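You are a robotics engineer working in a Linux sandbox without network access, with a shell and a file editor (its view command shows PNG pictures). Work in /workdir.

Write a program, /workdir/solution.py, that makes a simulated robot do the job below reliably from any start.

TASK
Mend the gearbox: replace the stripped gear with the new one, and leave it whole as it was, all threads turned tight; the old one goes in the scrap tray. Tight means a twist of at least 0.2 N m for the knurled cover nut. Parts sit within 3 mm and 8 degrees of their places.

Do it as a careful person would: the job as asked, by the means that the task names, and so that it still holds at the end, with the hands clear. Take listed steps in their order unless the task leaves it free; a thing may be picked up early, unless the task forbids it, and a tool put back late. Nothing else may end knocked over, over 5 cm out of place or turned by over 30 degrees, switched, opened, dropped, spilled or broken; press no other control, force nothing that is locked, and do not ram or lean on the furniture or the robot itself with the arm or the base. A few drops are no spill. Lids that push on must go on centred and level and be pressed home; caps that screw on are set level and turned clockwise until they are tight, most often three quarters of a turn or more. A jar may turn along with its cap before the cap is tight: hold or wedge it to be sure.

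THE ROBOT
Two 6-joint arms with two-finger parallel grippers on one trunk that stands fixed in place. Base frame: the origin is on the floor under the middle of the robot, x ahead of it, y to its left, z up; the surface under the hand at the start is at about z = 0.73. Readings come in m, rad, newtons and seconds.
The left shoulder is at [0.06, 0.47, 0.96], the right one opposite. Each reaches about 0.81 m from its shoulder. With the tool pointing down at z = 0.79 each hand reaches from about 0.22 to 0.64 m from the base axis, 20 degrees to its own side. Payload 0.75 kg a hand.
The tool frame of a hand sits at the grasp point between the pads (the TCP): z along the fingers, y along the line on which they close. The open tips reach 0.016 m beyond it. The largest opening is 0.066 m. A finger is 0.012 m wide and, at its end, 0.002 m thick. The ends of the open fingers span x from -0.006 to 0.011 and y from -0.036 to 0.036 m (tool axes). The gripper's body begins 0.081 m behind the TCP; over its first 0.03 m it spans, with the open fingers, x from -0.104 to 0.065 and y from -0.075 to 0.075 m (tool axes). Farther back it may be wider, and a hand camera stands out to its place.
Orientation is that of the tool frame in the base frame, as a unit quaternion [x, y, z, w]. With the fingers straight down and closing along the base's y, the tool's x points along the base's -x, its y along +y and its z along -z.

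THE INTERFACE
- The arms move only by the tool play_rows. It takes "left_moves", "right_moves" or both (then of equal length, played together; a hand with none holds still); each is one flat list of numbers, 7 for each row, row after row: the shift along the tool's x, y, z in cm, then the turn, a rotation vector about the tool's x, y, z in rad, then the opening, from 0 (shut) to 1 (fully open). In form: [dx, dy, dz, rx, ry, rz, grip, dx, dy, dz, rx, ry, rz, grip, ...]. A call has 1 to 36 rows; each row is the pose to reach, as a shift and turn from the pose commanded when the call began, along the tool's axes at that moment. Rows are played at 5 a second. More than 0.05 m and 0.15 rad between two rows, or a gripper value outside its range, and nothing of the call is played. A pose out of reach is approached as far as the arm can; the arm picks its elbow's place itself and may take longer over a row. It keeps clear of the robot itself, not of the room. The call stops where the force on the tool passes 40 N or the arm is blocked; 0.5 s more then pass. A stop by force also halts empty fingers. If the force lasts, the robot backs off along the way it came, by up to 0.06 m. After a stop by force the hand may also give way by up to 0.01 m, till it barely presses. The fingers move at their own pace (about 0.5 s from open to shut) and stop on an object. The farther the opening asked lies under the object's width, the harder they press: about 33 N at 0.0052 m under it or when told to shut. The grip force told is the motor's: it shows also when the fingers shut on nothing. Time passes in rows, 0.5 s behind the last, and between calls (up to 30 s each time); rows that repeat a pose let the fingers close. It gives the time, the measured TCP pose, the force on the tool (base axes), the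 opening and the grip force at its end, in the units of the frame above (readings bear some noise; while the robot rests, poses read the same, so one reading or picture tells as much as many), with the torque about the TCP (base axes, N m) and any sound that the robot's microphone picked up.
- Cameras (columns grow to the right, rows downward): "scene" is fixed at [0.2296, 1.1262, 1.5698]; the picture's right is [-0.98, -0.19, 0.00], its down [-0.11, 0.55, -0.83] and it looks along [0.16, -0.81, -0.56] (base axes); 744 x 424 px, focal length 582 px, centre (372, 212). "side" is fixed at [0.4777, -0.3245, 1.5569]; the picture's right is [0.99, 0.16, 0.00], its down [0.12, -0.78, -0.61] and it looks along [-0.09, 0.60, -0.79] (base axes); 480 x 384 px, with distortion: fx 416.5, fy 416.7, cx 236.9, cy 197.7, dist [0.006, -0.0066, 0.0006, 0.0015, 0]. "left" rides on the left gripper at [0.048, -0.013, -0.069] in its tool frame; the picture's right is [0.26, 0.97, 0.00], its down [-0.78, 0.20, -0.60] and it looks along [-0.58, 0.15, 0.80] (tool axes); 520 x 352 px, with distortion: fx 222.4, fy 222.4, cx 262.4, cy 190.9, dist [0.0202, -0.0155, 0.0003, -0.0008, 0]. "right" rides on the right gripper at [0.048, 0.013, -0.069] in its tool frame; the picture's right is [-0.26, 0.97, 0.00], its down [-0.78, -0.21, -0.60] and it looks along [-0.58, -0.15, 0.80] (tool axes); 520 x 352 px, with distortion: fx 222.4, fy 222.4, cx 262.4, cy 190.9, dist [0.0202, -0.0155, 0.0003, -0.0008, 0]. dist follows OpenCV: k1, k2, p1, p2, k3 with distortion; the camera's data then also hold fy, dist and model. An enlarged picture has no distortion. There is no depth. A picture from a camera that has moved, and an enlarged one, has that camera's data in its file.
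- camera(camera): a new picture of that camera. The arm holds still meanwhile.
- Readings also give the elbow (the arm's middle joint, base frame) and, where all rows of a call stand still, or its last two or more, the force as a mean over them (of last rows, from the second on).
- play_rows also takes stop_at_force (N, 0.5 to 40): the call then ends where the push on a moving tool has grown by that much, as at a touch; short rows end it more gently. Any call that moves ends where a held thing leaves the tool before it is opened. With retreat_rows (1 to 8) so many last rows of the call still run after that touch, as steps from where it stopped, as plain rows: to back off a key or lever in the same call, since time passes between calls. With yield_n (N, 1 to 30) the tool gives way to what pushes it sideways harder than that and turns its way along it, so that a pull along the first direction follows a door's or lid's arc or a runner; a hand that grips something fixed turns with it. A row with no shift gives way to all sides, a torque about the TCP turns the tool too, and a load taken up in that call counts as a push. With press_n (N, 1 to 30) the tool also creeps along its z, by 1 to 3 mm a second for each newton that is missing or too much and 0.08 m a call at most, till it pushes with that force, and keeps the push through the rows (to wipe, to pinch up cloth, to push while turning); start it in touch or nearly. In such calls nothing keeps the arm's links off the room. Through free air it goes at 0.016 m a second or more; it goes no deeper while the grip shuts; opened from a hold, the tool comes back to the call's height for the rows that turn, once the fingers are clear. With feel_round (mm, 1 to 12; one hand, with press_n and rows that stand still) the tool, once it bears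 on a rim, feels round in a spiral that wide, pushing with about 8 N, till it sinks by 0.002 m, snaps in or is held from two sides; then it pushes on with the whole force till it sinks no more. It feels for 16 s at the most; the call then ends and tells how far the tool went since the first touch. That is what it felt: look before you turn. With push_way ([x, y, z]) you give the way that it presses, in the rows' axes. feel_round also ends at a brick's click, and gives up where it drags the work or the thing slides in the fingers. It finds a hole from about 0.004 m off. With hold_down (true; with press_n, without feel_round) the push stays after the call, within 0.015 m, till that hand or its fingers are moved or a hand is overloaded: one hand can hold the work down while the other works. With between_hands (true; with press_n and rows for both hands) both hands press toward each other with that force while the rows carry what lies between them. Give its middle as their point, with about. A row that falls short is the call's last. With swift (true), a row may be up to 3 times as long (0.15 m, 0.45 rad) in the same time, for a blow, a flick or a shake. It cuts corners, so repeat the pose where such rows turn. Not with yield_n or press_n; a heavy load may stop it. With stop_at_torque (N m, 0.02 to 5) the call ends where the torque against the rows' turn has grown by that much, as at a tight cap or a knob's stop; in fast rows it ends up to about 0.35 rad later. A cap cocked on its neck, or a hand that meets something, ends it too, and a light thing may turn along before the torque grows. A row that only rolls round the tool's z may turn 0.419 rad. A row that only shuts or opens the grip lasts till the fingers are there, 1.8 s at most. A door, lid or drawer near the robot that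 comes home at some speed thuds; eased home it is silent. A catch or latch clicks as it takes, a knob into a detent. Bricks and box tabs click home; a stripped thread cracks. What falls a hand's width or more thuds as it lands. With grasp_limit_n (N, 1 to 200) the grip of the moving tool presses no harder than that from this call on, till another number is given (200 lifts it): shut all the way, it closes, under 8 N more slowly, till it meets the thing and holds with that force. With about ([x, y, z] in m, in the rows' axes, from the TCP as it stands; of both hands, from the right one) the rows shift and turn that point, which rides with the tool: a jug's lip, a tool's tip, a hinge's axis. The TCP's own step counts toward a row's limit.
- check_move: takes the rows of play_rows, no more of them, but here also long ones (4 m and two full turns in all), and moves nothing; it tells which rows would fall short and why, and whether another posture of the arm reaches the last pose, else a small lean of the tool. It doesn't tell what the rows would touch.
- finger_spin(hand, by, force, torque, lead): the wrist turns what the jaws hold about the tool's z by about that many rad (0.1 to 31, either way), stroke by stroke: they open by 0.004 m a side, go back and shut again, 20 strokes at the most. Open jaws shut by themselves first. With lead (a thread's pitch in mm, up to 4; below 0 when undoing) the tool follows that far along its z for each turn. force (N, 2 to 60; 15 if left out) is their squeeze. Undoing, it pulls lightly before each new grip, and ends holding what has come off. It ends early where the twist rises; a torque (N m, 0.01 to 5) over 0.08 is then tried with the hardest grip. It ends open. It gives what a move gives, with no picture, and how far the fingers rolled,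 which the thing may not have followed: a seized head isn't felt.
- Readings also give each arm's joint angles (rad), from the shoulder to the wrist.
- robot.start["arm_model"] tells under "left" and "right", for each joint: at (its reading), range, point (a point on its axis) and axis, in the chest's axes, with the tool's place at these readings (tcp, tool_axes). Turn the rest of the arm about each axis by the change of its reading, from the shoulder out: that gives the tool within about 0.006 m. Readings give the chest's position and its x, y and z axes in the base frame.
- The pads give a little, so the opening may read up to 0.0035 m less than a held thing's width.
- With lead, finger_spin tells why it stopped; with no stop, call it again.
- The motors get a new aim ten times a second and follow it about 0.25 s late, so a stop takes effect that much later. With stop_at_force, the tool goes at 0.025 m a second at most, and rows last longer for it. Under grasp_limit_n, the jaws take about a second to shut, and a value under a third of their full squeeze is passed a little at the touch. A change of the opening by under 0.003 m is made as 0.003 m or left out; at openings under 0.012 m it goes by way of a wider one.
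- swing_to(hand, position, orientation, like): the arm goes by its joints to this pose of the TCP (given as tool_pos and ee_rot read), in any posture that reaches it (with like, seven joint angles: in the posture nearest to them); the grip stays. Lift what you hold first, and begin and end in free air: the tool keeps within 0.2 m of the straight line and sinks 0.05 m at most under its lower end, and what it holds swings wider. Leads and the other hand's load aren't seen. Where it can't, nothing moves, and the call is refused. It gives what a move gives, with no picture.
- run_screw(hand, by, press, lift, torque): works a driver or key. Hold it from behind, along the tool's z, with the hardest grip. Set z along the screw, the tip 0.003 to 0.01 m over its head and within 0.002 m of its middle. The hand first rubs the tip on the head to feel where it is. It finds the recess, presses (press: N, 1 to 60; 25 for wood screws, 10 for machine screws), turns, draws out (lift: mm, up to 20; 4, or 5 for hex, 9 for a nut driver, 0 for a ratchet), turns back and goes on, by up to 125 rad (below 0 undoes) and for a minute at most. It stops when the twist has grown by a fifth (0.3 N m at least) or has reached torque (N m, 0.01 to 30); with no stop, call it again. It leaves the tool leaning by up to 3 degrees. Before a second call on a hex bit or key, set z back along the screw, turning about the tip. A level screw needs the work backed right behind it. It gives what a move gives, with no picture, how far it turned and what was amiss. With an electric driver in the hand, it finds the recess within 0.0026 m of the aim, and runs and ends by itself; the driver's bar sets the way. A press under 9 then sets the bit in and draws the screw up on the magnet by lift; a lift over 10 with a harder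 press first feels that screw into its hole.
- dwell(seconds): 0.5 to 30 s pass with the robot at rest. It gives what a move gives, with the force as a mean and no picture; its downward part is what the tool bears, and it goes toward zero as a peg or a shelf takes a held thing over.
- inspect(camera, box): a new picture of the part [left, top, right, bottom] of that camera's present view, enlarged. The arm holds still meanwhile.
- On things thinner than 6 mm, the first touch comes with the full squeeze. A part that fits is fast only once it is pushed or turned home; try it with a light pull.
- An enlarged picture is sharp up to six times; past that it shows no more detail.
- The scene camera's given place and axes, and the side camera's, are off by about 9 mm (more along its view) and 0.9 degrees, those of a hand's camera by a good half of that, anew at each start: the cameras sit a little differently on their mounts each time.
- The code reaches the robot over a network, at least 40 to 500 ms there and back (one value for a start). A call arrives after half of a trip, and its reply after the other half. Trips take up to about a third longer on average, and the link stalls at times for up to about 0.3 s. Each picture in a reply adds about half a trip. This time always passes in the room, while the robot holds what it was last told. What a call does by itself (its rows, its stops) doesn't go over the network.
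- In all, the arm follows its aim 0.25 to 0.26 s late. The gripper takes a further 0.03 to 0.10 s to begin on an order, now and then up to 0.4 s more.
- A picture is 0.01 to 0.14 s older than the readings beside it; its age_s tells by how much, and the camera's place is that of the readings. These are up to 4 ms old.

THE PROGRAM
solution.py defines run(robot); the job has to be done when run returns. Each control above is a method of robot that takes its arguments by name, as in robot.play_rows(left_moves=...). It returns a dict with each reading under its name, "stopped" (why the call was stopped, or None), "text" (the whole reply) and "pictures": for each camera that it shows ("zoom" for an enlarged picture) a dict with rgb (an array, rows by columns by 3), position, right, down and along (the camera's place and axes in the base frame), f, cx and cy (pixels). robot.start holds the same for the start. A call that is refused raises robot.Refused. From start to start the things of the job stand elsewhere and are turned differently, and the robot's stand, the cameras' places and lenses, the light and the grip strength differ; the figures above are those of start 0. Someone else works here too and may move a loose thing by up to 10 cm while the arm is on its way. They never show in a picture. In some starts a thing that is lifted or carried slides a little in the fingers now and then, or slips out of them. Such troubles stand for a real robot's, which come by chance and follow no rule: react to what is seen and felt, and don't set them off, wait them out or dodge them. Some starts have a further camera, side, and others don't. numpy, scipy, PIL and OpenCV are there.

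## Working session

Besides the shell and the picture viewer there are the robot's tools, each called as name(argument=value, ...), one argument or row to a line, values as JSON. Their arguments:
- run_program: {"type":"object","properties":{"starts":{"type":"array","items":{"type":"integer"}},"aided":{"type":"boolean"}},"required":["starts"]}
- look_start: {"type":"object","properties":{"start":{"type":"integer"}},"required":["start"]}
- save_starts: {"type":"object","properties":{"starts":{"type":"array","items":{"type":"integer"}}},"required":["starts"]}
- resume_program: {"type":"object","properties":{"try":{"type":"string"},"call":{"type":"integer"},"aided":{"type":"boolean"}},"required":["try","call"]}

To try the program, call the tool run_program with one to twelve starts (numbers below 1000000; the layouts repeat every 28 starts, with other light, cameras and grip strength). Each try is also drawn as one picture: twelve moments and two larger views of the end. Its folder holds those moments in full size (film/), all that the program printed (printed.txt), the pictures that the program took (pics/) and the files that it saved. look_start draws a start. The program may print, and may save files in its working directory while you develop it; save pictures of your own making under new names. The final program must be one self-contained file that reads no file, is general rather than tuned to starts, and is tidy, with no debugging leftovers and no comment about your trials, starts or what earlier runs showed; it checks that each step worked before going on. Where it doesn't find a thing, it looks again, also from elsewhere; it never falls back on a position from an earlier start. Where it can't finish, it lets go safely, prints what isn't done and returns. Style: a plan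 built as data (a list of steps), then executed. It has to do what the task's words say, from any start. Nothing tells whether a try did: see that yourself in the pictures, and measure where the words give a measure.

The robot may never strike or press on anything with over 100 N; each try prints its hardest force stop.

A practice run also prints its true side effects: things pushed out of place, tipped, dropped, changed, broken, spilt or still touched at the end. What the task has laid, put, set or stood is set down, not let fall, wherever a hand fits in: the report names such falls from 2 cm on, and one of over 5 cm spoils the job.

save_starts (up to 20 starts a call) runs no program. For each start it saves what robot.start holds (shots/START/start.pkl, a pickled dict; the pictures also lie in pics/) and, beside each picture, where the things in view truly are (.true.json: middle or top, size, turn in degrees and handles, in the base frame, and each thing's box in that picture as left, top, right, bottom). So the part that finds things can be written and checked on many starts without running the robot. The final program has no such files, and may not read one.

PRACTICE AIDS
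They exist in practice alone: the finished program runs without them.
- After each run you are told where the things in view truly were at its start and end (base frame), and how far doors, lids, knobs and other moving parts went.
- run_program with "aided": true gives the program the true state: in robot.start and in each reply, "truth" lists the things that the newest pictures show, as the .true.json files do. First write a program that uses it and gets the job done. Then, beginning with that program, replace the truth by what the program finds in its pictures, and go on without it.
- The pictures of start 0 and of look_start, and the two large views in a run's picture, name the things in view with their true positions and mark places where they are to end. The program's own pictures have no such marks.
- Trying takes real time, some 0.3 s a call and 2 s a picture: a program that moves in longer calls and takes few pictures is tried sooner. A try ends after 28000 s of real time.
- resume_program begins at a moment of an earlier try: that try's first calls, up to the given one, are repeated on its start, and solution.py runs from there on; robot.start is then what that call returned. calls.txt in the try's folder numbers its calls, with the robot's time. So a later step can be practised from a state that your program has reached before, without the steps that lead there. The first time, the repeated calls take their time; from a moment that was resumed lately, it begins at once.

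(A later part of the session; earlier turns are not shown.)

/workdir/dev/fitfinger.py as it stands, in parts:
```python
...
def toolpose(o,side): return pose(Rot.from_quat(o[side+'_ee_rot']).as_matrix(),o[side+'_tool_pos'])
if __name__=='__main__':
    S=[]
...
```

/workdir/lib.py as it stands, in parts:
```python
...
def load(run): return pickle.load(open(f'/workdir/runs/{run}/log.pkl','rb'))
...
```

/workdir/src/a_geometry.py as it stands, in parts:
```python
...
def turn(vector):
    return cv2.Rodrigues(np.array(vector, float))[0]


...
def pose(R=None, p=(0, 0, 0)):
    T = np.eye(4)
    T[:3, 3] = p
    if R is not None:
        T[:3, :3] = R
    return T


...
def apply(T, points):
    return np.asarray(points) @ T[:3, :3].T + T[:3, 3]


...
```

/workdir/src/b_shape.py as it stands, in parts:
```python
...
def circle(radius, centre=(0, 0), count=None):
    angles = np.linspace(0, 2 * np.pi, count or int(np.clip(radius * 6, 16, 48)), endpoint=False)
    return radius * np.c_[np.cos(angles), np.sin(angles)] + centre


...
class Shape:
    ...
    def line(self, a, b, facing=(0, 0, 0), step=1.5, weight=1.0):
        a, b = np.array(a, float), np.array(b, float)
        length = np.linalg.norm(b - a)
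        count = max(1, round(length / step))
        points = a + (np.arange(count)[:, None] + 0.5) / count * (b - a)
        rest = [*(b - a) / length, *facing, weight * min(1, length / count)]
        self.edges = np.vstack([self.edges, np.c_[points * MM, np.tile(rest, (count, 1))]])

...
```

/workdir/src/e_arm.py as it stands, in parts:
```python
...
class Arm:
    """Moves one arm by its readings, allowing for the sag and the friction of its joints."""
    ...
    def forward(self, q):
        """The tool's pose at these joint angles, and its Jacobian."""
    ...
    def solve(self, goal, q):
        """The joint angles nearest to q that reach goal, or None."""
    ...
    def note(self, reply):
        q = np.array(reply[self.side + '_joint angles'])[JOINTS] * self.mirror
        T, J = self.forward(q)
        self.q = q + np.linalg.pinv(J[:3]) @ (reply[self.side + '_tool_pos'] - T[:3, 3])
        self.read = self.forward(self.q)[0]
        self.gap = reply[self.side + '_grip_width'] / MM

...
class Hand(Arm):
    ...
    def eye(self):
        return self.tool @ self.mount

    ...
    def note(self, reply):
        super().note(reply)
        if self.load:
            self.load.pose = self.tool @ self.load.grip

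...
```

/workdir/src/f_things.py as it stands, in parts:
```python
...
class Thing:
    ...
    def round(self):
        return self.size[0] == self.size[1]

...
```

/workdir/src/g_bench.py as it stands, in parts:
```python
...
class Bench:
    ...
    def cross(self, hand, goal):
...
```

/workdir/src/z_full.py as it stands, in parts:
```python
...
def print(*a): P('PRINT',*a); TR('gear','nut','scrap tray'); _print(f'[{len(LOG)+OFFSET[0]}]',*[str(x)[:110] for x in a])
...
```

View /workdir/v/a.png

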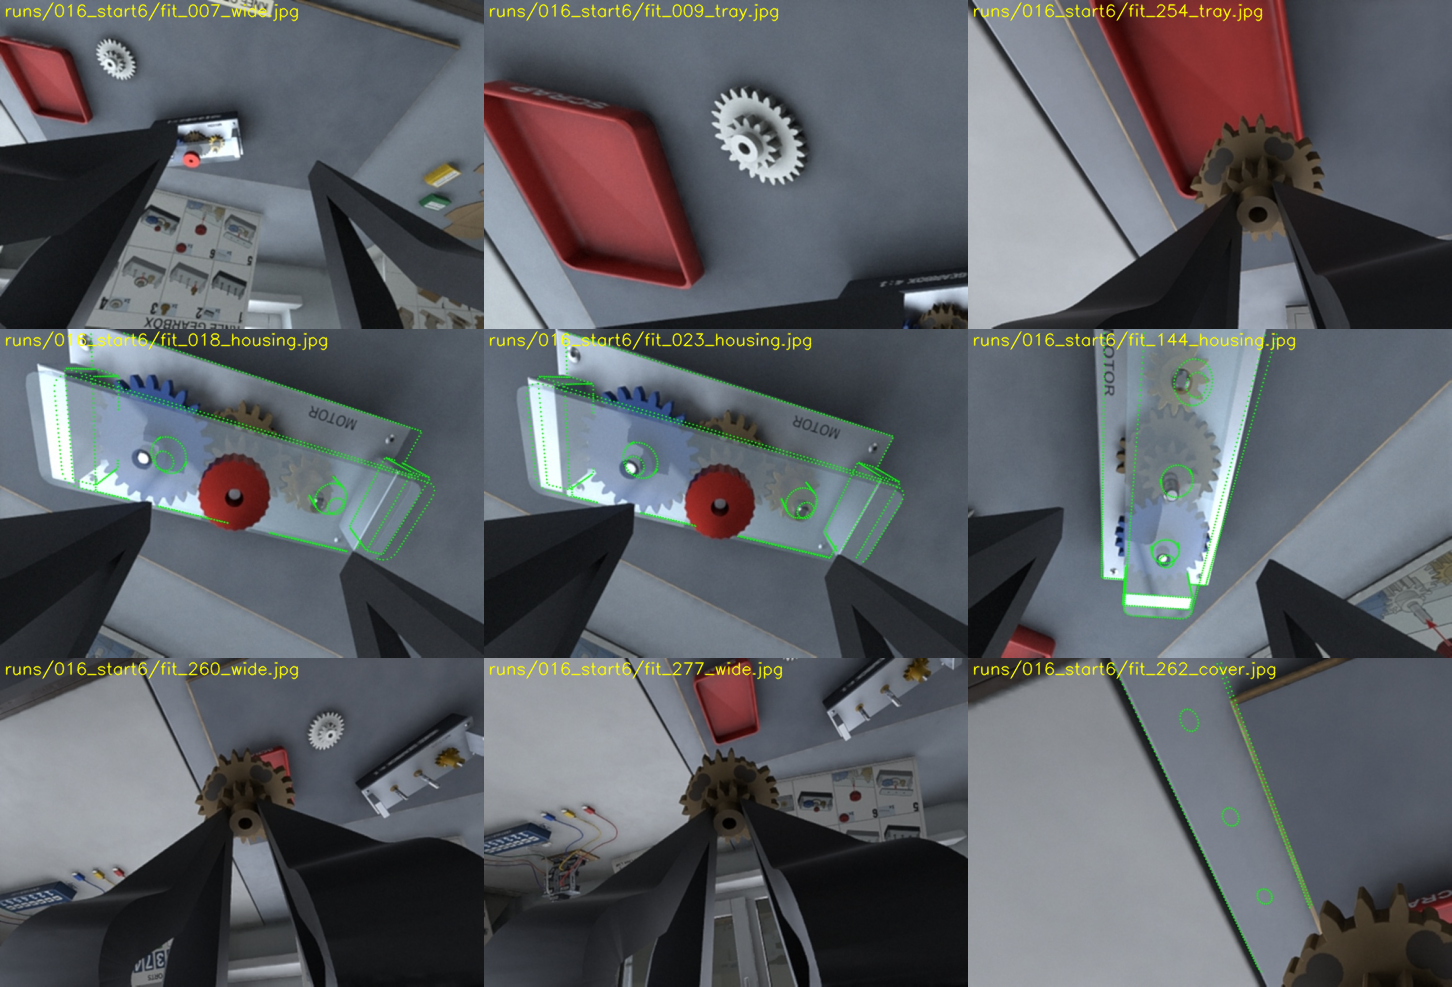

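```bash
cd /workdir && python3 - <<'E'
import json,glob
for s in (0,6,16):
  for f in sorted(glob.glob(f'shots/{s}/**/*scene*.true.json',recursive=True))[:1]:
    for t in json.load(open(f))['things']:
        if s==6 or 'tray' in t['name']: print({k:v for k,v in t.items() if k!='box'})
E
cat runs/016_start16/log.txt | cut -c1-140 | awk -F'[][]' '$2<=300' | grep -v "lean\|truth gearbox\|twist\|closed 2[45]" | awk -F'[][]' '$2<=40 || $2>=120'
```

```text
{'name': 'scrap tray', 'centre': [0.433, -0.005, 0.753], 'size': [0.085, 0.11, 0.022], 'yaw': 132.0, 'tilt': 0, 'foot_top_z': [0.742, 0.764]}
{'name': 'gearbox housing', 'centre': [0.425, 0.091, 0.783], 'size': [0.152, 0.07, 0.082], 'yaw': -70.0, 'tilt': 0, 'foot_top_z': [0.742, 0.824]}
{'name': 'gear cover', 'centre': [0.425, 0.091, 0.81], 'size': [0.148, 0.038, 0.008], 'yaw': -70.0, 'tilt': 0, 'foot_top_z': [0.806, 0.814]}
{'name': 'motor pinion', 'centre': [0.413, 0.125, 0.792], 'size': [0.027, 0.027, 0.026], 'yaw': -70.0, 'tilt': 0, 'foot_top_z': [0.779, 0.805]}
{'name': 'new gear', 'centre': [0.332, -0.033, 0.755], 'size': [0.051, 0.051, 0.026], 'yaw': -90.0, 'tilt': 0, 'foot_top_z': [0.742, 0.768]}
{'name': 'output gear', 'centre': [0.438, 0.058, 0.792], 'size': [0.051, 0.051, 0.026], 'yaw': -70.0, 'tilt': 0, 'foot_top_z': [0.779, 0.805]}
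{'name': 'knurled cover nut', 'centre': [0.425, 0.091, 0.821], 'size': [0.026, 0.026, 0.015], 'yaw': -70.0, 'tilt': 0, 'foot_top_z': [0.814, 0.829]}
{'name': 'stripped gear', 'centre': [0.425, 0.091, 0.792], 'size': [0.051, 0.051, 0.026], 'yaw': -70.0, 'tilt': 0, 'foot_top_z': [0.779, 0.805]}
{'name': 'scrap', 'top': [0.388, -0.137, 0.746], 'size': [0.079, 0.104], 'yaw': -90.0}
{'name': 'scrap tray', 'centre': [0.388, -0.137, 0.753], 'size': [0.085, 0.11, 0.022], 'yaw': -90.0, 'tilt': 0, 'foot_top_z': [0.742, 0.764]}
{'name': 'grey project board', 'centre': [0.376, 0.113, 0.736], 'size': [0.64, 0.32, 0.012], 'yaw': -90.0, 'tilt': 0, 'foot_top_z': [0.73, 0.742]}
{'name': 'scrap tray', 'centre': [0.411, -0.317, 0.753], 'size': [0.085, 0.11, 0.022], 'yaw': -91.0, 'tilt': 0, 'foot_top_z': [0.742, 0.764]}
[0] ==== step 0 check the left camera t 0
[0] SNAP 0 0
[1]   fit fingers q=0.94 [-3.   4.  -2.2] yaw -0.7 tilt 0.3
[2]   fit fingers q=0.92 [-0.   0.   0.1] yaw 0.0 tilt 0.0
[2] ==== step 1 check the right camera t None
[2] SNAP 1 2
[3]   fit fingers q=0.90 [-2.9 -2.5  1.9] yaw 0.3 tilt 0.3
[4]   fit fingers q=0.89 [-0.   0.   0.2] yaw 0.0 tilt 0.0
[4] ==== step 2 find the things t None
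[4] SNAP 2 4
[7]   fit wide q=0.00 [0. 0. 0.] yaw 0.0 tilt 0.0
[8]   fit housing q=0.24 [594.6  96.8 741.5] yaw 83.6 tilt 2.7
[9]   fit housing q=0.72 [354.5 -59.9 744.2] yaw 41.6 tilt 2.0
[10]   fit tray q=0.33 [416. -58. 742.] yaw 126.0 tilt 0.0
[11]   fit tray q=0.31 [716. 146. 742.] yaw 78.0 tilt 0.0
[12]   fit tray q=0.28 [716.  82. 742.] yaw 96.0 tilt 0.0
[13]   fit tray q=0.27 [408. 198. 742.] yaw 174.0 tilt 0.0
[14]   fit new gear q=0.17 [410.8 -62.9 742. ] yaw -7.9 tilt 0.0
[15]   fit new gear q=0.04 [276.2  50.8 742. ] yaw 13.4 tilt 0.0
[16]   fit new gear q=0.10 [ 366.9 -130.4  741.9] yaw 3.9 tilt 0.0
[17]   fit new gear q=0.80 [ 444.8 -206.1  742. ] yaw 5.7 tilt 0.0
[19]   fit wide q=0.00 [0. 0. 0.] yaw 0.0 tilt 0.0
[20]   fit tray q=0.32 [724. 142. 742.] yaw 78.0 tilt 0.0
[21]   fit tray q=0.32 [716.  90. 742.] yaw 84.0 tilt 0.0
[22]   fit tray q=0.25 [424. 450. 742.] yaw 66.0 tilt 0.0
[23]   fit tray q=0.28 [420. -62. 742.] yaw 120.0 tilt 0.0
[26]   fit wide q=0.00 [0. 0. 0.] yaw 0.0 tilt 0.0
[27]   fit tray q=0.64 [ 360. -310.  742.] yaw 84.0 tilt 0.0
[30]   fit housing q=0.74 [361.2 -53.1 742.2] yaw -138.4 tilt 0.0
[31]   fit board q=0.23 [413.2 -61.2 742. ] yaw 90.6 tilt 0.0
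[33]   fit housing q=0.79 [359.  -50.9 740.3] yaw -138.5 tilt 0.2
[34]   fit board q=0.26 [412.  -67.3 742. ] yaw 90.6 tilt 0.0
[34] ==== step 3 unscrew the nut t None
[34] SNAP 3 34
[37]   fit housing q=0.65 [343.8 -50.6 743.9] yaw -145.7 tilt 6.9
[40]   fit housing q=0.63 [357.8 -58.1 743.1] yaw -145.9 tilt 0.4
[124]   fit nut q=0.85 [348.7 -54.6 820.2] yaw 166.3 tilt 0.2
[132]   fit nut q=0.85 [348.9 -54.7 820. ] yaw 159.7 tilt 0.2
[138]  carry z 96.0 err [-0.6 -0.2 -1.9] tilt 0.4 gap 25.5
[139]   fit nut q=0.93 [348.  -53.9 835. ] yaw 151.3 tilt 0.8
[139]  grip [ 1.1  0.2 21.8] tiltxy [-0.9 -1. ]
[139] ==== step 4 lay the nut aside t None
[139] SNAP 4 139
[139] STOP board [ 474.6 -306.7  742. ] yaw -29.4 tilt 0.0
[143]   fit nut q=0.94 [ 475.5 -304.6  762.7] yaw -29.2 tilt 0.6
[143]  grip [ 1.1  0.1 21.8] tiltxy [-0.6 -0.7]
[144]  carry z 10.0 err [0.9 2.3 4.7] tilt 0.5 gap 25.5
[145]  carry z 3.0 err [ 4.   1.9 11.1] tilt 1.0 gap 25.5
[145] PRINT Trouble: something lies where the nut was to go
[145]    truth gear cover [0.35, -0.051, 0.81] -132.0 0 [0.806, 0.814]
[145]    truth new gear [0.438, -0.208, 0.755] 12.0 0 [0.742, 0.768]
[145]    truth output gear [0.326, -0.078, 0.792] -132.0 0 [0.779, 0.805]
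[145]    truth knurled cover nut [0.478, -0.303, 0.766] 53.0 4 [0.757, 0.774]
[145]    truth stripped gear [0.35, -0.051, 0.792] -132.0 0 [0.779, 0.805]
[145]    truth scrap tray [0.412, -0.317, 0.758] -91.0 6 [0.742, 0.775]
[148]   fit wide q=0.00 [0. 0. 0.] yaw 0.0 tilt 0.0
[149]   fit tray q=0.50 [ 388. -334.  742.] yaw 84.0 tilt 0.0
[150]   fit new gear q=0.10 [432.2   3.3 738.8] yaw 5.8 tilt 0.7
[151]   fit new gear q=0.09 [267.  -37.  743.3] yaw 13.7 tilt 0.5
[152]   fit new gear q=0.08 [ 258.7 -117.4  739.4] yaw -16.3 tilt 0.6
[153]   fit new gear q=0.10 [ 182.6 -376.2  736.8] yaw 3.6 tilt 0.6
[155]   fit wide q=0.00 [0. 0. 0.] yaw 0.0 tilt 0.0
[156]   fit new gear q=0.77 [ 426.8 -233.1  735.8] yaw -1.2 tilt 0.2
[156] STOP board [ 473.1 -166.7  742. ] yaw 0.6 tilt 0.0
[159]   fit nut q=0.96 [ 472.6 -166.6  761.9] yaw 0.2 tilt 2.2
[159]  grip [ 1.5  0.2 21.7] tiltxy [-2.8 -0.9]
[160]  carry z 10.0 err [ 1.   0.1 -2.7] tilt 0.2 gap 25.5
[161]  carry z 3.0 err [-1.5 -0.4  2.4] tilt 0.2 gap 25.5
[162]  carry z -1.0 err [-0.2  0.9  4.9] tilt 0.1 gap 25.5
[167]   fit nut q=0.94 [ 471.6 -166.7  747.6] yaw 0.7 tilt 1.1
[167] ==== step 5 lay the cover aside t None
[167] SNAP 5 167
[167] GRASP cover right [359.3 -56.3 823.5] yaw -146.0 tilt 0.0
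[170]   fit housing q=0.70 [347.5 -54.2 743.1] yaw -138.7 tilt 1.1
[173]   fit cover q=0.80 [349.5 -54.5 806. ] yaw -139.0 tilt 0.1
[178]  closed 37.1 at [ 2.3 -0.3 18.1] tiltxy [-0.1  0.2]
[179]  carry z 76.2 err [-0.   1.2 -0.3] tilt 0.4 gap 37.1
[180]  carry z 88.4 err [-0.3  0.6  0.1] tilt 0.3 gap 37.1
[181]   fit cover q=0.92 [348.7 -54.  830.5] yaw -139.0 tilt 0.4
[181]  grip [ 2.8 -0.1 18.1] tiltxy [-0.   0.9]
[181] STOP board [ 514.2 -266.2  742. ] yaw -89.4 tilt 0.0
[185]   fit cover q=0.92 [ 513.4 -266.4  758.5] yaw -89.3 tilt 0.5
[185]  grip [ 2.9 -0.1 18.4] tiltxy [0.2 0.7]
[186]  carry z 10.0 err [-0.  -0.1  1. ] tilt 0.2 gap 37.1
[187]  carry z 3.0 err [2.7 1.6 2.9] tilt 0.3 gap 37.1
[192]   fit cover q=0.94 [ 518.4 -263.8  740.9] yaw -88.7 tilt 1.1
[192] ==== step 6 lay the output gear aside t None
[192] SNAP 6 192
[192] GRASP output gear right [321.2 -75.9 814.4] yaw -48.7 tilt 0.0
[195]   fit housing q=0.73 [350.7 -59.6 742. ] yaw -139.2 tilt 1.4
[198]   fit output gear q=0.78 [324.7 -80.9 779.5] yaw -132.0 tilt 0.1
[205]  closed 13.3 at [ 2.7  0.3 36.5] tiltxy [0.1 0. ]
[206]  carry z 50.1 err [-0.2  0.5 -1.9] tilt 0.2 gap 13.3
[207]  carry z 63.3 err [-0.9 -0.1 -1.2] tilt 0.3 gap 13.3
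[208]  carry z 76.4 err [ 0.  -0.9  0.6] tilt 0.1 gap 13.3
[209]   fit output gear q=0.76 [325.1 -81.3 818.8] yaw -132.0 tilt 0.8
[209]  grip [ 2.6 -0.3 36.7] tiltxy [-0.5  0.8]
[209] STOP board [ 333.5 -208.2  742. ] yaw 120.6 tilt 0.0
[213]   fit output gear q=0.87 [ 334.2 -210.8  759.1] yaw 120.4 tilt 0.4
[213]  grip [ 2.3 -0.4 37. ] tiltxy [-0.5  0.7]
[214]  carry z 10.0 err [-0.6  0.6 -0.6] tilt 0.2 gap 13.3
[215]  carry z 3.0 err [-0.2 -0.5  1. ] tilt 0.2 gap 13.3
[216]  carry z -1.0 err [-0.3  0.3  0.5] tilt 0.1 gap 13.3
[217]  carry z -5.0 err [1.1 1.5 3. ] tilt 0.4 gap 13.3
[222]   fit output gear q=0.88 [ 334.7 -204.5  740.2] yaw 121.3 tilt 0.8
[222] ==== step 7 put the stripped gear in the scrap tray t None
[222] SNAP 7 222
[222] GRASP stripped gear right [349.4 -54.7 814.4] yaw -49.2 tilt 0.0
[225]   fit housing q=0.70 [348.  -54.8 743.2] yaw -139.3 tilt 0.5
[228]   fit stripped gear q=0.64 [348.9 -54.8 779.5] yaw -146.7 tilt 0.0
[235]  closed 13.3 at [ 2.   0.3 35.1] tiltxy [ 0.1 -0. ]
[236]  carry z 49.9 err [-0.4 -0.2 -2.3] tilt 0.3 gap 13.3
[237]  carry z 62.7 err [-0.7 -0.2 -3. ] tilt 0.4 gap 13.3
[238]  carry z 75.6 err [-1.2  0.2 -3.9] tilt 0.5 gap 13.3
[239]  carry z 88.4 err [-1.5 -0.5 -3.4] tilt 0.5 gap 13.3
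[240]   fit stripped gear q=0.68 [347.9 -54.6 826.7] yaw -146.4 tilt 1.0
[240]  grip [ 1.8 -0.5 35.4] tiltxy [-0.4  1.2]
[240] STOP tray [ 388. -334.  746.] yaw 114.0 tilt 0.0
[244]   fit tray q=0.48 [ 416. -314.  742.] yaw 78.0 tilt 0.0
[246]   fit stripped gear q=0.76 [ 416.3 -315.3  782. ] yaw 113.6 tilt 0.3
[246]  grip [ 1.7 -0.5 35.3] tiltxy [0.1 1.2]
[247]  carry z 14.0 err [0.3 1.1 2.2] tilt 0.3 gap 13.3
[248]  carry z 7.0 err [-0.2 -0.5 -0.2] tilt 0.1 gap 13.3
[249]  carry z 3.0 err [0.4 0.5 0.5] tilt 0.3 gap 13.3
[250]  carry z -1.0 err [1.8 0.7 2.6] tilt 0.6 gap 13.3
[255]   fit stripped gear q=0.75 [ 418.6 -311.7  744.5] yaw 114.0 tilt 2.0
[255] ==== step 8 fit the new gear t None
[255] SNAP 8 255
[255] GRASP new gear right [ 428.5 -230.   777.4] yaw -121.2 tilt 0.0
[257]   fit new gear q=0.16 [ 424.9 -216.8  742.4] yaw 12.1 tilt 0.3
[257] PRINT Trouble: the new gear is not where it was
[257]    truth gear cover [0.517, -0.263, 0.746] -82.0 0 [0.742, 0.75]
[257]    truth new gear [0.438, -0.208, 0.755] 12.0 0 [0.742, 0.768]
[257]    truth output gear [0.334, -0.204, 0.755] 122.0 0 [0.742, 0.768]
[257]    truth knurled cover nut [0.471, -0.164, 0.749] 83.0 0 [0.742, 0.757]
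[257]    truth stripped gear [0.417, -0.313, 0.759] 129.0 0 [0.746, 0.772]
[257]    truth scrap tray [0.411, -0.317, 0.753] -91.0 0 [0.742, 0.764]
[260]   fit wide q=0.00 [0. 0. 0.] yaw 0.0 tilt 0.0
[261]   fit new gear q=0.73 [ 415.2 -228.2  736.5] yaw -1.1 tilt 1.9
[261] GRASP new gear right [ 425.5 -225.   777.4] yaw -121.0 tilt 0.0
[264]   fit new gear q=0.17 [ 427.  -214.9  742.6] yaw 12.8 tilt 1.2
[264] PRINT Trouble: the new gear is not where it was
[264]    truth gear cover [0.517, -0.263, 0.746] -82.0 0 [0.742, 0.75]
[264]    truth new gear [0.438, -0.208, 0.755] 12.0 0 [0.742, 0.768]
[264]    truth output gear [0.334, -0.204, 0.755] 122.0 0 [0.742, 0.768]
[264]    truth knurled cover nut [0.471, -0.164, 0.749] 83.0 0 [0.742, 0.757]
[264]    truth stripped gear [0.417, -0.313, 0.759] 129.0 0 [0.746, 0.772]
[264]    truth scrap tray [0.411, -0.317, 0.753] -91.0 0 [0.742, 0.764]
[267]   fit wide q=0.00 [0. 0. 0.] yaw 0.0 tilt 0.0
[268]   fit new gear q=0.75 [ 424.8 -227.6  742. ] yaw -1.1 tilt 0.1
[268] GRASP new gear right [ 426.5 -225.4  777.4] yaw -121.1 tilt 0.0
[271]   fit new gear q=0.17 [ 427.2 -215.8  741.2] yaw 7.2 tilt 0.6
[271] PRINT Trouble: the new gear is not where it was
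[271]    truth gear cover [0.517, -0.263, 0.746] -82.0 0 [0.742, 0.75]
[271]    truth new gear [0.438, -0.208, 0.755] 12.0 0 [0.742, 0.768]
[271]    truth output gear [0.334, -0.204, 0.755] 122.0 0 [0.742, 0.768]
[271]    truth knurled cover nut [0.471, -0.164, 0.749] 83.0 0 [0.742, 0.757]
[271]    truth stripped gear [0.417, -0.313, 0.759] 129.0 0 [0.746, 0.772]
[271]    truth scrap tray [0.411, -0.317, 0.753] -91.0 0 [0.742, 0.764]
[274]   fit wide q=0.00 [0. 0. 0.] yaw 0.0 tilt 0.0
[275]   fit new gear q=0.74 [ 424.7 -227.   742. ] yaw -1.0 tilt 0.0
[275] GRASP new gear right [ 426.2 -224.8  777.4] yaw -121.0 tilt 0.0
[278]   fit new gear q=0.16 [ 427.4 -210.1  741. ] yaw 5.3 tilt 0.5
[278] PRINT Trouble: the new gear is not where it was
[278]    truth gear cover [0.517, -0.263, 0.746] -82.0 0 [0.742, 0.75]
[278]    truth new gear [0.438, -0.208, 0.755] 12.0 0 [0.742, 0.768]
[278]    truth output gear [0.334, -0.204, 0.755] 122.0 0 [0.742, 0.768]
[278]    truth knurled cover nut [0.471, -0.164, 0.749] 83.0 0 [0.742, 0.757]
[278]    truth stripped gear [0.417, -0.313, 0.759] 129.0 0 [0.746, 0.772]
[278]    truth scrap tray [0.411, -0.317, 0.753] -91.0 0 [0.742, 0.764]
[281]   fit wide q=0.00 [0. 0. 0.] yaw 0.0 tilt 0.0
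[282]   fit new gear q=0.75 [ 424.7 -227.3  741.9] yaw -1.0 tilt 0.1
[282] GRASP new gear right [ 426.3 -225.2  777.4] yaw -121.0 tilt 0.0
[285]   fit new gear q=0.17 [ 427.8 -215.9  739.4] yaw 7.0 tilt 0.5
[285] PRINT Trouble: the new gear is not where it was
[285]    truth gear cover [0.517, -0.263, 0.746] -82.0 0 [0.742, 0.75]
[285]    truth new gear [0.438, -0.208, 0.755] 12.0 0 [0.742, 0.768]
[285]    truth output gear [0.334, -0.204, 0.755] 122.0 0 [0.742, 0.768]
[285]    truth knurled cover nut [0.471, -0.164, 0.749] 83.0 0 [0.742, 0.757]
[285]    truth stripped gear [0.417, -0.313, 0.759] 129.0 0 [0.746, 0.772]
[285]    truth scrap tray [0.411, -0.317, 0.753] -91.0 0 [0.742, 0.764]
[285] PRINT Gave up (the new gear is not where it was). Not done: fit the new gear; fit the output gear; fit the cover; fit the nut; turn th
[285]    truth gear cover [0.517, -0.263, 0.746] -82.0 0 [0.742, 0.75]
[285]    truth new gear [0.438, -0.208, 0.755] 12.0 0 [0.742, 0.768]
[285]    truth output gear [0.334, -0.204, 0.755] 122.0 0 [0.742, 0.768]
[285]    truth knurled cover nut [0.471, -0.164, 0.749] 83.0 0 [0.742, 0.757]
[285]    truth stripped gear [0.417, -0.313, 0.759] 129.0 0 [0.746, 0.772]
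[285]    truth scrap tray [0.411, -0.317, 0.753] -91.0 0 [0.742, 0.764]
```

```bash
cd /workdir && cat lib.py && cat > t5.py <<'E'
import sys,pickle
from lib import *
run=sys.argv[1]; a,b=int(sys.argv[2]),int(sys.argv[3])
d=pickle.load(open(f'runs/{run}/log.pkl','rb'))
class R: start=d['start']
arms={s:Arm(R,s) for s in('left','right')}
for i,(name,kw,o,x) in enumerate(d['log']):
    if name!='play_rows': continue
    s='left' if 'left_moves' in kw else 'right'; A=arms[s]
    rows=np.array(kw[s+'_moves']).reshape(-1,7); q0=A.q.copy(); base=A.aim
    aims=[base@pose(turn(r[3:6]),r[:3]/100) for r in rows]
    A.aim=aims[-1]; A.note(o)
    if o['stopped']: A.aim=A.read
    if a<=i+1<=b:
        qa=A.solve(aims[-1],A.q); qb=A.solve(aims[-2],A.q) if len(aims)>1 else qa
        print(i+1,s[0],len(rows),'t %.1f'%o['t'],'dq',np.round((A.q-q0)*1e3).astype(int),'lag',np.round((qb-A.q)*1e3).astype(int),'rest',np.round((qa-A.q)*1e3).astype(int),'pos',np.round(A.read[:3,3]*1e3,1),'F',o[s+'_force'])
E
python3 t5.py 016_start6 31 51; python3 t5.py 016_start6 236 257
```

```text
import pickle,time,sys,os,glob
src=''.join(open('/workdir/src/'+f).read() for f in ('a_geometry.py','b_shape.py','c_parts.py','d_view.py','e_arm.py','y_dbg.py'))
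exec(src)
from mont import montage
def load(run): return pickle.load(open(f'/workdir/runs/{run}/log.pkl','rb'))
def fits(run,tags=None):
    d=load(run); out=[]
    for i,(n,kw,o,x) in enumerate(d['log']):
        for f in x.get('fits',[]):
            if tags is None or f['tag'] in tags.split(','):
                p=dict(list(o['pictures'].values())[0]); p['rgb']=cv2.imdecode(p['rgb'],1)
                v=View(p,f['eye']); v.blocked=cv2.imdecode(f['blocked'],0)
                out.append(dict(f,view=v,n=i+1+d['offset'],truth={t['name']:t for t in o.get('truth') or []}))
    return out
def joint(make,par,F,Ts,its=4):
    """fit dimensions, poses free"""
    par=dict(par); names=list(par)
    for it in range(its):
        S=make(**par); A=[];b=[]; qs=[]
        Ss=[make(**{**par,k:par[k]+0.02}) for k in names]
        for i,f in enumerate(F):
            v=f['view']; Ts[i],q=v.refine(S,Ts[i],(.005,.003,.02,.1)); qs.append(q)
            pts,pix,nrm,g,w=v.shown(S,Ts[i]); off,cl=v.seek(pix,nrm,4 if it<2 else 2)
            eye=apply(inv(Ts[i]),v.eye[:3,3]); all0=apply(Ts[i],S.samples(eye)[:,:3])
            from scipy.spatial import cKDTree
            k=cKDTree(all0).query(pts)[1]
            D=[]
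            for S2 in Ss:
                a2=apply(Ts[i],S2.samples(eye)[:,:3])
                d=(a2[k]-pts) if len(a2)==len(all0) else a2[cKDTree(a2).query(pts)[1]]*0
                D.append((d*g).sum(1)/0.02)
            D=np.array(D).T; J=np.c_[g,np.cross(pts-pts.mean(0),g)]
            ww=np.sqrt(w*cl/(1+(off/(2 if it<2 else 1))**2))[:,None]
            J,D,o=J*ww,D*ww,off*ww[:,0]
            Q=np.linalg.qr(J)[0]; A.append(D-Q@(Q.T@D)); b.append(o-Q@(Q.T@o))
        A=np.vstack(A); b=np.concatenate(b); Hs=A.T@A+np.eye(len(names))*1
        x=np.linalg.solve(Hs,A.T@b)
        for k,d in zip(names,x): par[k]+=d
        print(np.round(qs,2),{k:round(float(v),2) for k,v in par.items()},np.round(np.sqrt(np.diag(np.linalg.inv(Hs))),2))
    return par
31 l 4 t 44.0 dq [   0    0    0    4   -3 1195] lag [  0 -16  12   0  -7   4] rest [  0 -16  12   0  -7   4] pos [424.   94.6 865.4] F [3.5, -2.6, 0.8]
34 l 1 t 46.0 dq [ 0  1  0  0 -1  0] lag [  0 -17  12   0  -7   4] rest [  0 -17  12   0  -7   4] pos [424.   94.4 865.2] F [2.7, -2.9, 0.8]
35 l 7 t 48.0 dq [-17  29   0  33 -26 -21] lag [ -2 -10  20   3 -12  -8] rest [  1 -18  19   1 -11  -4] pos [427.4  94.4 850.3] F [-0.1, -0.9, 1.6]
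36 l 11 t 50.9 dq [    0     0     2     0    -3 -3723] lag [  1 -19  18   0  -9  -2] rest [  1 -19  18   0  -9  -2] pos [427.4  94.3 849.9] F [5.2, -4.8, 0.8]
38 l 7 t 53.3 dq [ -3  12  21   8 -23 -10] lag [ -1  -6  17   5 -12  -3] rest [  2 -14  12   3  -9   3] pos [425.3  96.4 837.5] F [-4.6, 4.5, -0.1]
39 l 6 t 55.1 dq [ 3  1  0  2 -3  9] lag [ 3 -4  6  5 -2  2] rest [  0 -12  10   2  -5  -3] pos [424.1  94.7 837. ] F [-6.3, 6.0, 0.3]
40 l 6 t 57.0 dq [ -2  10 -12   0   9  -6] lag [ -2 -12  15   3  -8  -4] rest [  0 -20  21   3 -12   0] pos [425.3  94.7 835.2] F [3.6, -3.6, 0.2]
41 l 6 t 58.9 dq [ 0  0 15  0 -7  0] lag [  0 -33  15   2 -11   4] rest [  0 -25  11   2  -8   1] pos [423.   96.9 831.1] F [-2.1, 1.9, -3.3]
42 l 1 t 59.9 dq [ 1  0  0  2 -2 -1] lag [ -1 -25  12   0  -5   2] rest [ -1 -25  12   0  -5   2] pos [422.8  95.8 831.3] F [4.2, -4.6, -0.4]
43 l 36 t 67.9 dq [  -5   -2    1   -7   18 5091] lag [   5  -27    5    1  -19 -128] rest [  5 -27   5   2 -19  14] pos [423.1 101.5 832.1] F [-1.6, 1.9, 1.0]
44 l 1 t 69.0 dq [  2  -1   0   0 -12  15] lag [  2 -26   5   1  -7  -1] rest [  2 -26   5   1  -7  -1] pos [424.1  98.9 832.4] F [2.3, -2.0, -2.4]
45 l 14 t 72.4 dq [    2    -1    -5    -4     0 -5091] lag [  1 -26  11   5  -7  -6] rest [  1 -26  11   5  -7  -6] pos [425.1  97.5 834.2] F [-2.8, 3.1, -3.3]
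47 l 6 t 74.6 dq [ -1 -13  21   9 -15  -3] lag [ -2 -38  20   6  -9  -5] rest [  0 -28  17   3  -6  -1] pos [422.9  97.9 835.1] F [9.1, -8.7, -1.2]
48 l 6 t 76.5 dq [ 0 -4  6  0  1  0] lag [ -3 -39  17   6  -3  -6] rest [  0 -28  14   3  -6  -2] pos [421.5  99.  835.3] F [5.6, -5.0, -2.3]
49 l 6 t 78.5 dq [ 0 -1 -7  2  9 -2] lag [ -3 -40  16   4 -11  -5] rest [ -1 -28  19   2 -14  -1] pos [421.7  98.4 838. ] F [-3.7, 3.5, -1.1]
50 l 1 t 80.1 dq [-2  0  0  2  0  0] lag [  1 -27  19   0 -14  -1] rest [  1 -27  19   0 -14  -1] pos [422.1  98.7 838.2] F [2.6, -3.1, 0.4]
51 l 36 t 88.0 dq [   1   -5    8  -11   -9 5093] lag [   0  -24   13    3   -8 -133] rest [  0 -24  13   3  -7   9] pos [423.1  99.9 838.6] F [1.5, -1.6, 0.1]
236 l 9 t 496.7 dq [  0 -66 -39  -6 105   2] lag [  2 -34   6   6  -1   1] rest [  2 -22  11   9  -2   0] pos [286.3  38.5 857.8] F [2.6, -2.8, -2.1]
237 l 26 t 502.6 dq [ -855 -1010   622   -19   404     7] lag [  1 -13 -11  -9  13   4] rest [ 3 -1 -6 -6 13  5] pos [ 278.2  418.5 1048.7] F [-3.9, 0.2, -2.4]
238 r 34 t 510.1 dq [ -943  1354 -1099    18  -230  1195] lag [-1 -8 10 -6 -5  8] rest [  0 -19  15  -9  -9   6] pos [283.6  40.4 819.1] F [-1.6, -5.2, 0.1]
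240 r 1 t 511.7 dq [0 0 0 0 0 0] lag [  0 -18  15  -9  -9   6] rest [  0 -18  15  -9  -9   6] pos [283.6  40.4 819.2] F [-1.0, -4.4, 0.1]
241 r 7 t 513.7 dq [  14    0   92  -49 -112   42] lag [ 1 -8 13 -8 -5  1] rest [  0 -15  12  -5  -2  -2] pos [280.4  36.4 792.7] F [-0.9, 0.7, -0.1]
243 r 6 t 516.2 dq [  1   7   1   4  -2 -10] lag [-1 -5 11 -4 -7 -2] rest [ -1 -12  11  -6  -6   1] pos [281.2  35.  788.6] F [1.3, 2.7, 1.2]
244 r 8 t 518.5 dq [  0  12   2   0 -14   0] lag [-2 -4 12 -6 -9  4] rest [ -1 -11  11  -6  -7   3] pos [281.3  35.1 781.6] F [1.4, 5.4, 0.3]
245 r 6 t 520.3 dq [  0   8 -11   0   5   0] lag [ -2 -12  20  -6 -13   4] rest [ -1 -19  22  -6 -12   3] pos [281.7  35.9 779.9] F [0.3, 2.1, 0.7]
246 r 6 t 522.2 dq [ 0 -2  6  0 -8  7] lag [ -4 -28  22  -6 -10   0] rest [ -2 -21  22  -6  -8  -3] pos [282.   35.9 779.5] F [6.6, 14.9, 0.6]
247 r 6 t 524.1 dq [ 0  0  2  0  3 -6] lag [ -4 -31  23  -6  -8  -1] rest [ -3 -22  22  -6 -10   1] pos [281.3  35.1 779.2] F [3.7, 7.4, -1.4]
248 r 1 t 525.7 dq [0 0 0 0 0 0] lag [ -3 -22  22  -6 -10   1] rest [ -3 -22  22  -6 -10   1] pos [281.2  35.  779.3] F [3.4, 7.2, -0.3]
249 r 7 t 527.8 dq [ 0 -6  3  0 21 -3] lag [ -2 -40  13  -6  -9   1] rest [ -2 -31  15  -6 -10   2] pos [279.6  31.5 781.9] F [-2.1, -2.0, -3.1]
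250 r 9 t 530.2 dq [ -1 -18   1   0  13  -2] lag [ -2 -38   7  -6  -1   5] rest [ -2 -29   9  -6  -3   4] pos [279.3  31.7 791.3] F [6.4, 14.2, -4.6]
252 r 7 t 532.8 dq [ -1 -33  -6   1  58  -3] lag [ -2 -38   7  -4  -6   0] rest [ -2 -29   8  -6  -7   1] pos [277.2  27.7 811.3] F [3.7, 8.7, -2.5]
253 r 33 t 540.1 dq [  391  -232   283   -10   -70 -1709] lag [  1 -31   7   1   0  -2] rest [ -1 -22   8   3  -1  -1] pos [ 418.1 -121.1  854.2] F [6.2, 5.5, -1.2]
255 r 7 t 542.5 dq [   6  -17  159    9 -146    5] lag [ -1 -30   9   1  -5   3] rest [ -2 -21   7  -1  -3   2] pos [ 405.7 -139.4  819.7] F [4.5, 3.0, -3.2]
257 r 12 t 546.0 dq [ -4  39   7  -2 -60   5] lag [ 0 -2 12 -6 -5  6] rest [  1 -11  10  -5  -3   5] pos [ 406.9 -135.5  799.1] F [-0.4, 0.8, 1.0]
```

```bash
cd /workdir && ls runs | tr '\n' ' ' && cat > t6.py <<'E'
import sys,pickle
from lib import *
def moves(run):
    d=pickle.load(open(f'runs/{run}/log.pkl','rb'))
    class R: start=d['start']
    arms={s:Arm(R,s) for s in('left','right')}; out=[]
    for i,(name,kw,o,x) in enumerate(d['log']):
        if name!='play_rows': continue
        s='left' if 'left_moves' in kw else 'right'; A=arms[s]
        rows=np.array(kw[s+'_moves']).reshape(-1,7); q0=A.q.copy(); base=A.aim
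        aims=[base@pose(turn(r[3:6]),r[:3]/100) for r in rows]
        A.aim=aims[-1]; A.note(o)
        if o['stopped']: A.aim=A.read
        Q=[];q=A.q
        for T in aims[::-1]:
            q2=A.solve(T,q); q=q if q2 is None else q2; Q.append(q)
        out.append(dict(n=i+1,s=s,q0=q0,q=A.q.copy(),Q=np.array(Q[::-1]),gap=A.gap,t=o['t'],F=o[s+'_force'],A=A,stopped=o['stopped']))
    return out
if __name__=='__main__':
    D={r:moves(r) for r in ('016_start0','016_start6','016_start16')}
    pickle.dump({r:[{k:v for k,v in m.items() if k!='A'} for m in M] for r,M in D.items()},open('v/moves.pkl','wb'))
    im=np.full((900,1500,3),255,np.uint8)
    for c,(r,M) in enumerate(D.items()):
        for m in M:
            Q=m['Q']
            if len(Q)<7 or np.abs(Q[-2]-Q[-3]).max()>1e-4: continue
            A=m['A']; T,J=A.forward(m['q'])
            for row,j in enumerate((1,2,4)):
                dq=Q[-4,j]-Q[max(-len(Q)+1,-9),j]
                if abs(dq)<0.008 or abs(m['q'][j]-m['q0'][j])<0.008: continue
                lag=(Q[-2,j]-m['q'][j])*1e3; lever=abs(J[2,j])
                x=int(c*500+lever*700+20); y=int(row*300+150-(lag+(15 if j==1 else 0))*4)
                cv2.circle(im,(x,y),3,(0,0,255) if dq>0 else (255,0,0),-1 if m['s']=='left' else 1)
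        for row in range(3):
            for v in range(-40,41,10):
                y=int(row*300+150-(v+(15 if row==0 else 0))*4)
                if row*300<y<row*300+300: cv2.line(im,(c*500,y),(c*500+490,y),(200,200,200)); cv2.putText(im,str(v),(c*500,y),0,.4,(0,0,0))
    cv2.imwrite('v/a.png',im)
E
python3 t6.py
```

```text
003_start1 004_start0 005_start0 005_start22 005_start4 006_start0 006_start22 006_start6 006_start9 007_start0 007_start6 008_start6 009_start0 010_start0 011_start0 012_start0 013_start1 013_start11 013_start12 013_start13 013_start16 013_start19 013_start2 013_start23 013_start26 013_start3 013_start5 013_start8 014_start0 015_start0 016_start0 016_start16 016_start6 
```

View /workdir/v/a.png

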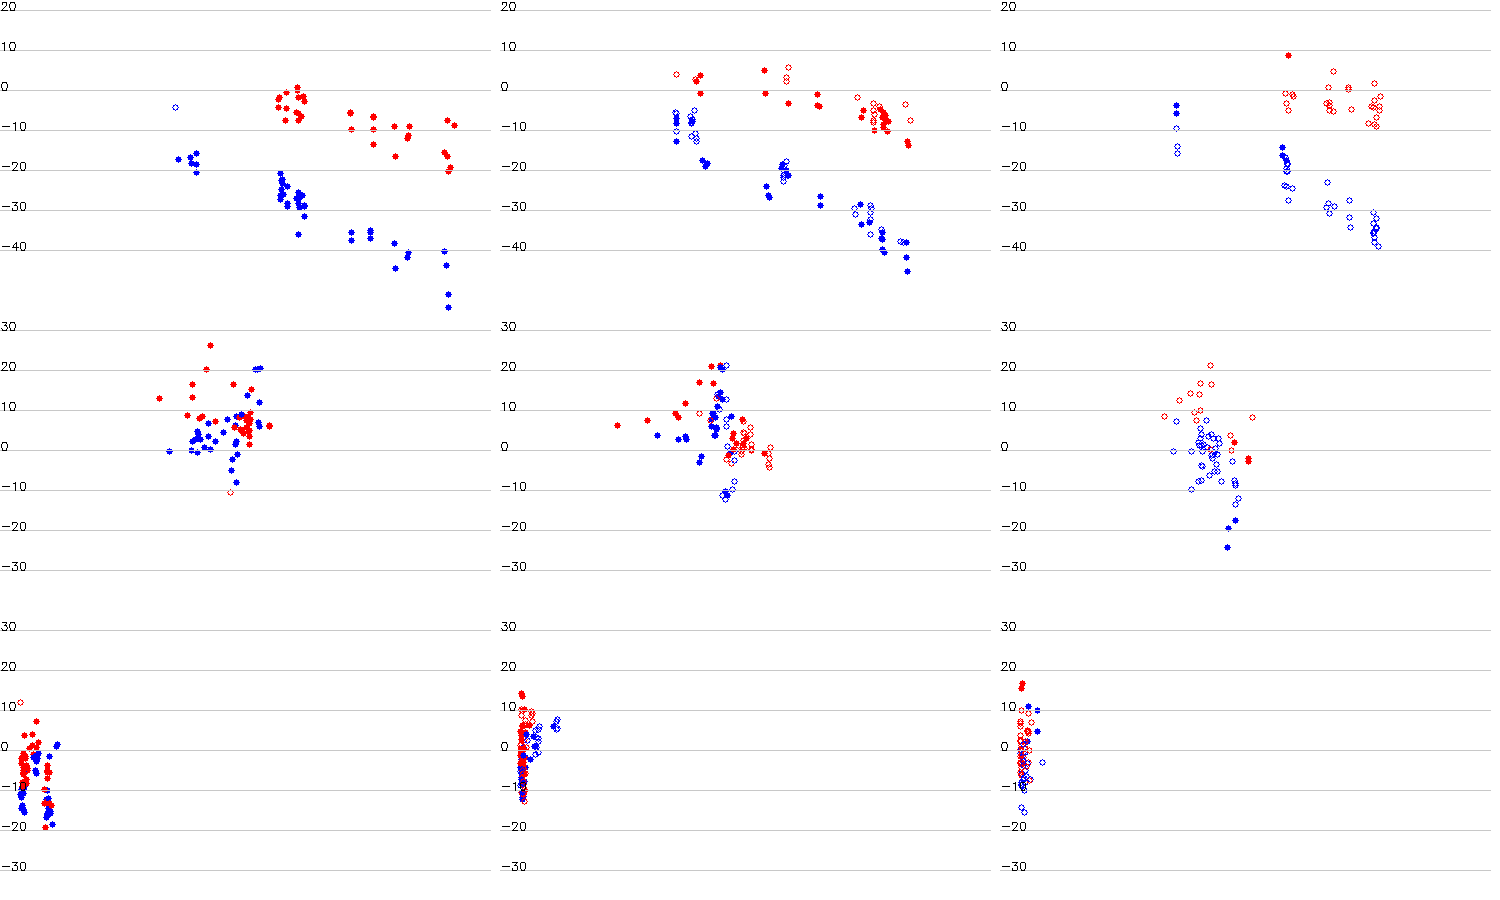

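```bash
cd /workdir && cat > t7.py <<'E'
from t6 import *
D={r:moves(r) for r in ('016_start0','016_start6','016_start16')}
def levers(A,q):
    T,axes,piv=np.eye(4),[],[]
    for axis,pivot,angle in zip(A.axes,A.pivots,q-A.zero):
        axes.append(T[:3,:3]@axis); piv.append(apply(T,pivot)); R=turn(axis*angle); T=T@pose(R,pivot-R@pivot)
    T=T@A.rest
    pts=[piv[2],piv[4],T[:3,3],apply(T,(0.1,0,0))]
    return np.array([[np.cross(axes[j],p-piv[j])[2] for p in pts] for j in range(6)])
rows=[]
keys=[]
for r,M in D.items():
    for m in M:
        Q=m['Q']
        if len(Q)<7 or np.abs(Q[-2]-Q[-3]).max()>1e-4: continue
        A=m['A']; T,J=A.forward(m['q']); L=levers(A,m['q'])
        if (r,m['s']) not in keys: keys.append((r,m['s']))
        p=T[:3,3]-np.array([.28,.2*A.outward,1.0]); S=np.eye(6); S[:3,3:]=-np.array([[0,-p[2],p[1]],[p[2],0,-p[0]],[-p[1],p[0],0]])
        G=np.linalg.solve(J,S)
        for j in range(6):
            way=np.sign(Q[-2,j]-Q[-1,j])
            if abs(Q[-2,j]-Q[-1,j])<1e-4 or abs(m['q'][j]-m['q0'][j])<0.006 or np.sign(m['q'][j]-m['q0'][j])!=way: continue
            rows.append((keys.index((r,m['s'])),j,way,L[j],G[j],(Q[-2,j]-m['q'][j])*1e3,m['n'],abs(m['q'][j]-m['q0'][j])))
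K=len(keys); n=len(rows)
X=np.zeros((n,6*8+K*(6+6))); y=np.zeros(n); prior=np.r_[np.full(48,100.),np.tile([5,5,5,10,10,10]+[1.5]*6,K)]
for i,(k,j,way,L,G,lag,_,_) in enumerate(rows):
    f=np.r_[L[:3],L[3]-L[2],0,way,way*abs(L[1] if j<3 else L[2]),0]
    if j>2: f[:2]=0
    if j==2: f[0]=0
    X[i,j*8:j*8+8]=f; X[i,48+k*12:48+k*12+6]=G; X[i,48+k*12+6+j]=way; y[i]=lag
w=np.ones(n)
for it in range(10):
    x=np.linalg.solve(X.T@(w[:,None]*X)+np.diag(prior**-2.),X.T@(w*y)); res=y-X@x; w=1/(1+(res/2)**2)
print(np.round(x[:48].reshape(6,8),1)); 
for k in range(K): print(keys[k],np.round(x[48+k*12:60+k*12],1))
J=np.array([r[1] for r in rows])
for j in range(6): print(j,(J==j).sum(),np.round(np.percentile(np.abs(res[J==j]),[50,75,90]),2))
pickle.dump((rows,res,keys),open('v/res.pkl','wb'))
E
python3 t7.py
```

```text
[[  0.    0.    0.    0.    0.    2.1   0.    0. ]
 [ 20.7  11.8  21.1   1.6   0.    2.4  24.6   0. ]
 [  0.   38.2  -9.8   3.6   0.    5.   -0.9   0. ]
 [  0.    0.   66.5  -2.9   0.    1.3  -6.    0. ]
 [  0.    0.   18.9   5.4   0.    2.5 -49.9   0. ]
 [  0.    0.    0.3 -89.5   0.    2.    0.1   0. ]]
('016_start0', 'right') [ 0.7  3.5 -0.5 -2.9  0.7  4.1 -0.1 -0.   0.   0.   0.   0.1]
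('016_start0', 'left') [-2.7  0.5 -2.2  0.9  5.1  0.3  0.4  0.1 -0.   0.9  0.8  0.9]
('016_start6', 'right') [-1.5 -1.4 -3.5 -9.7  9.2  0.5  0.2  0.1 -1.7  1.3 -1.   0.2]
('016_start6', 'left') [-2.2  1.6 -3.2  8.2 10.8  0.1 -0.3 -0.6 -1.1 -0.6  0.2 -0.2]
('016_start16', 'right') [-1.8 -1.4 -3.1 -7.8  9.6 -0.   0.8 -0.5  0.4 -0.9  0.9 -1.2]
('016_start16', 'left') [-0.7  1.2 -2.8 14.9 12.4 -0.3 -0.9  0.9  2.5 -0.8 -0.9  0.3]
0 139 [1.2  1.86 2.62]
1 241 [1.68 3.16 4.06]
2 197 [1.86 3.68 5.98]
3 146 [1.23 2.7  3.52]
4 230 [1.85 3.21 4.72]
5 165 [1.62 3.18 5.01]
```

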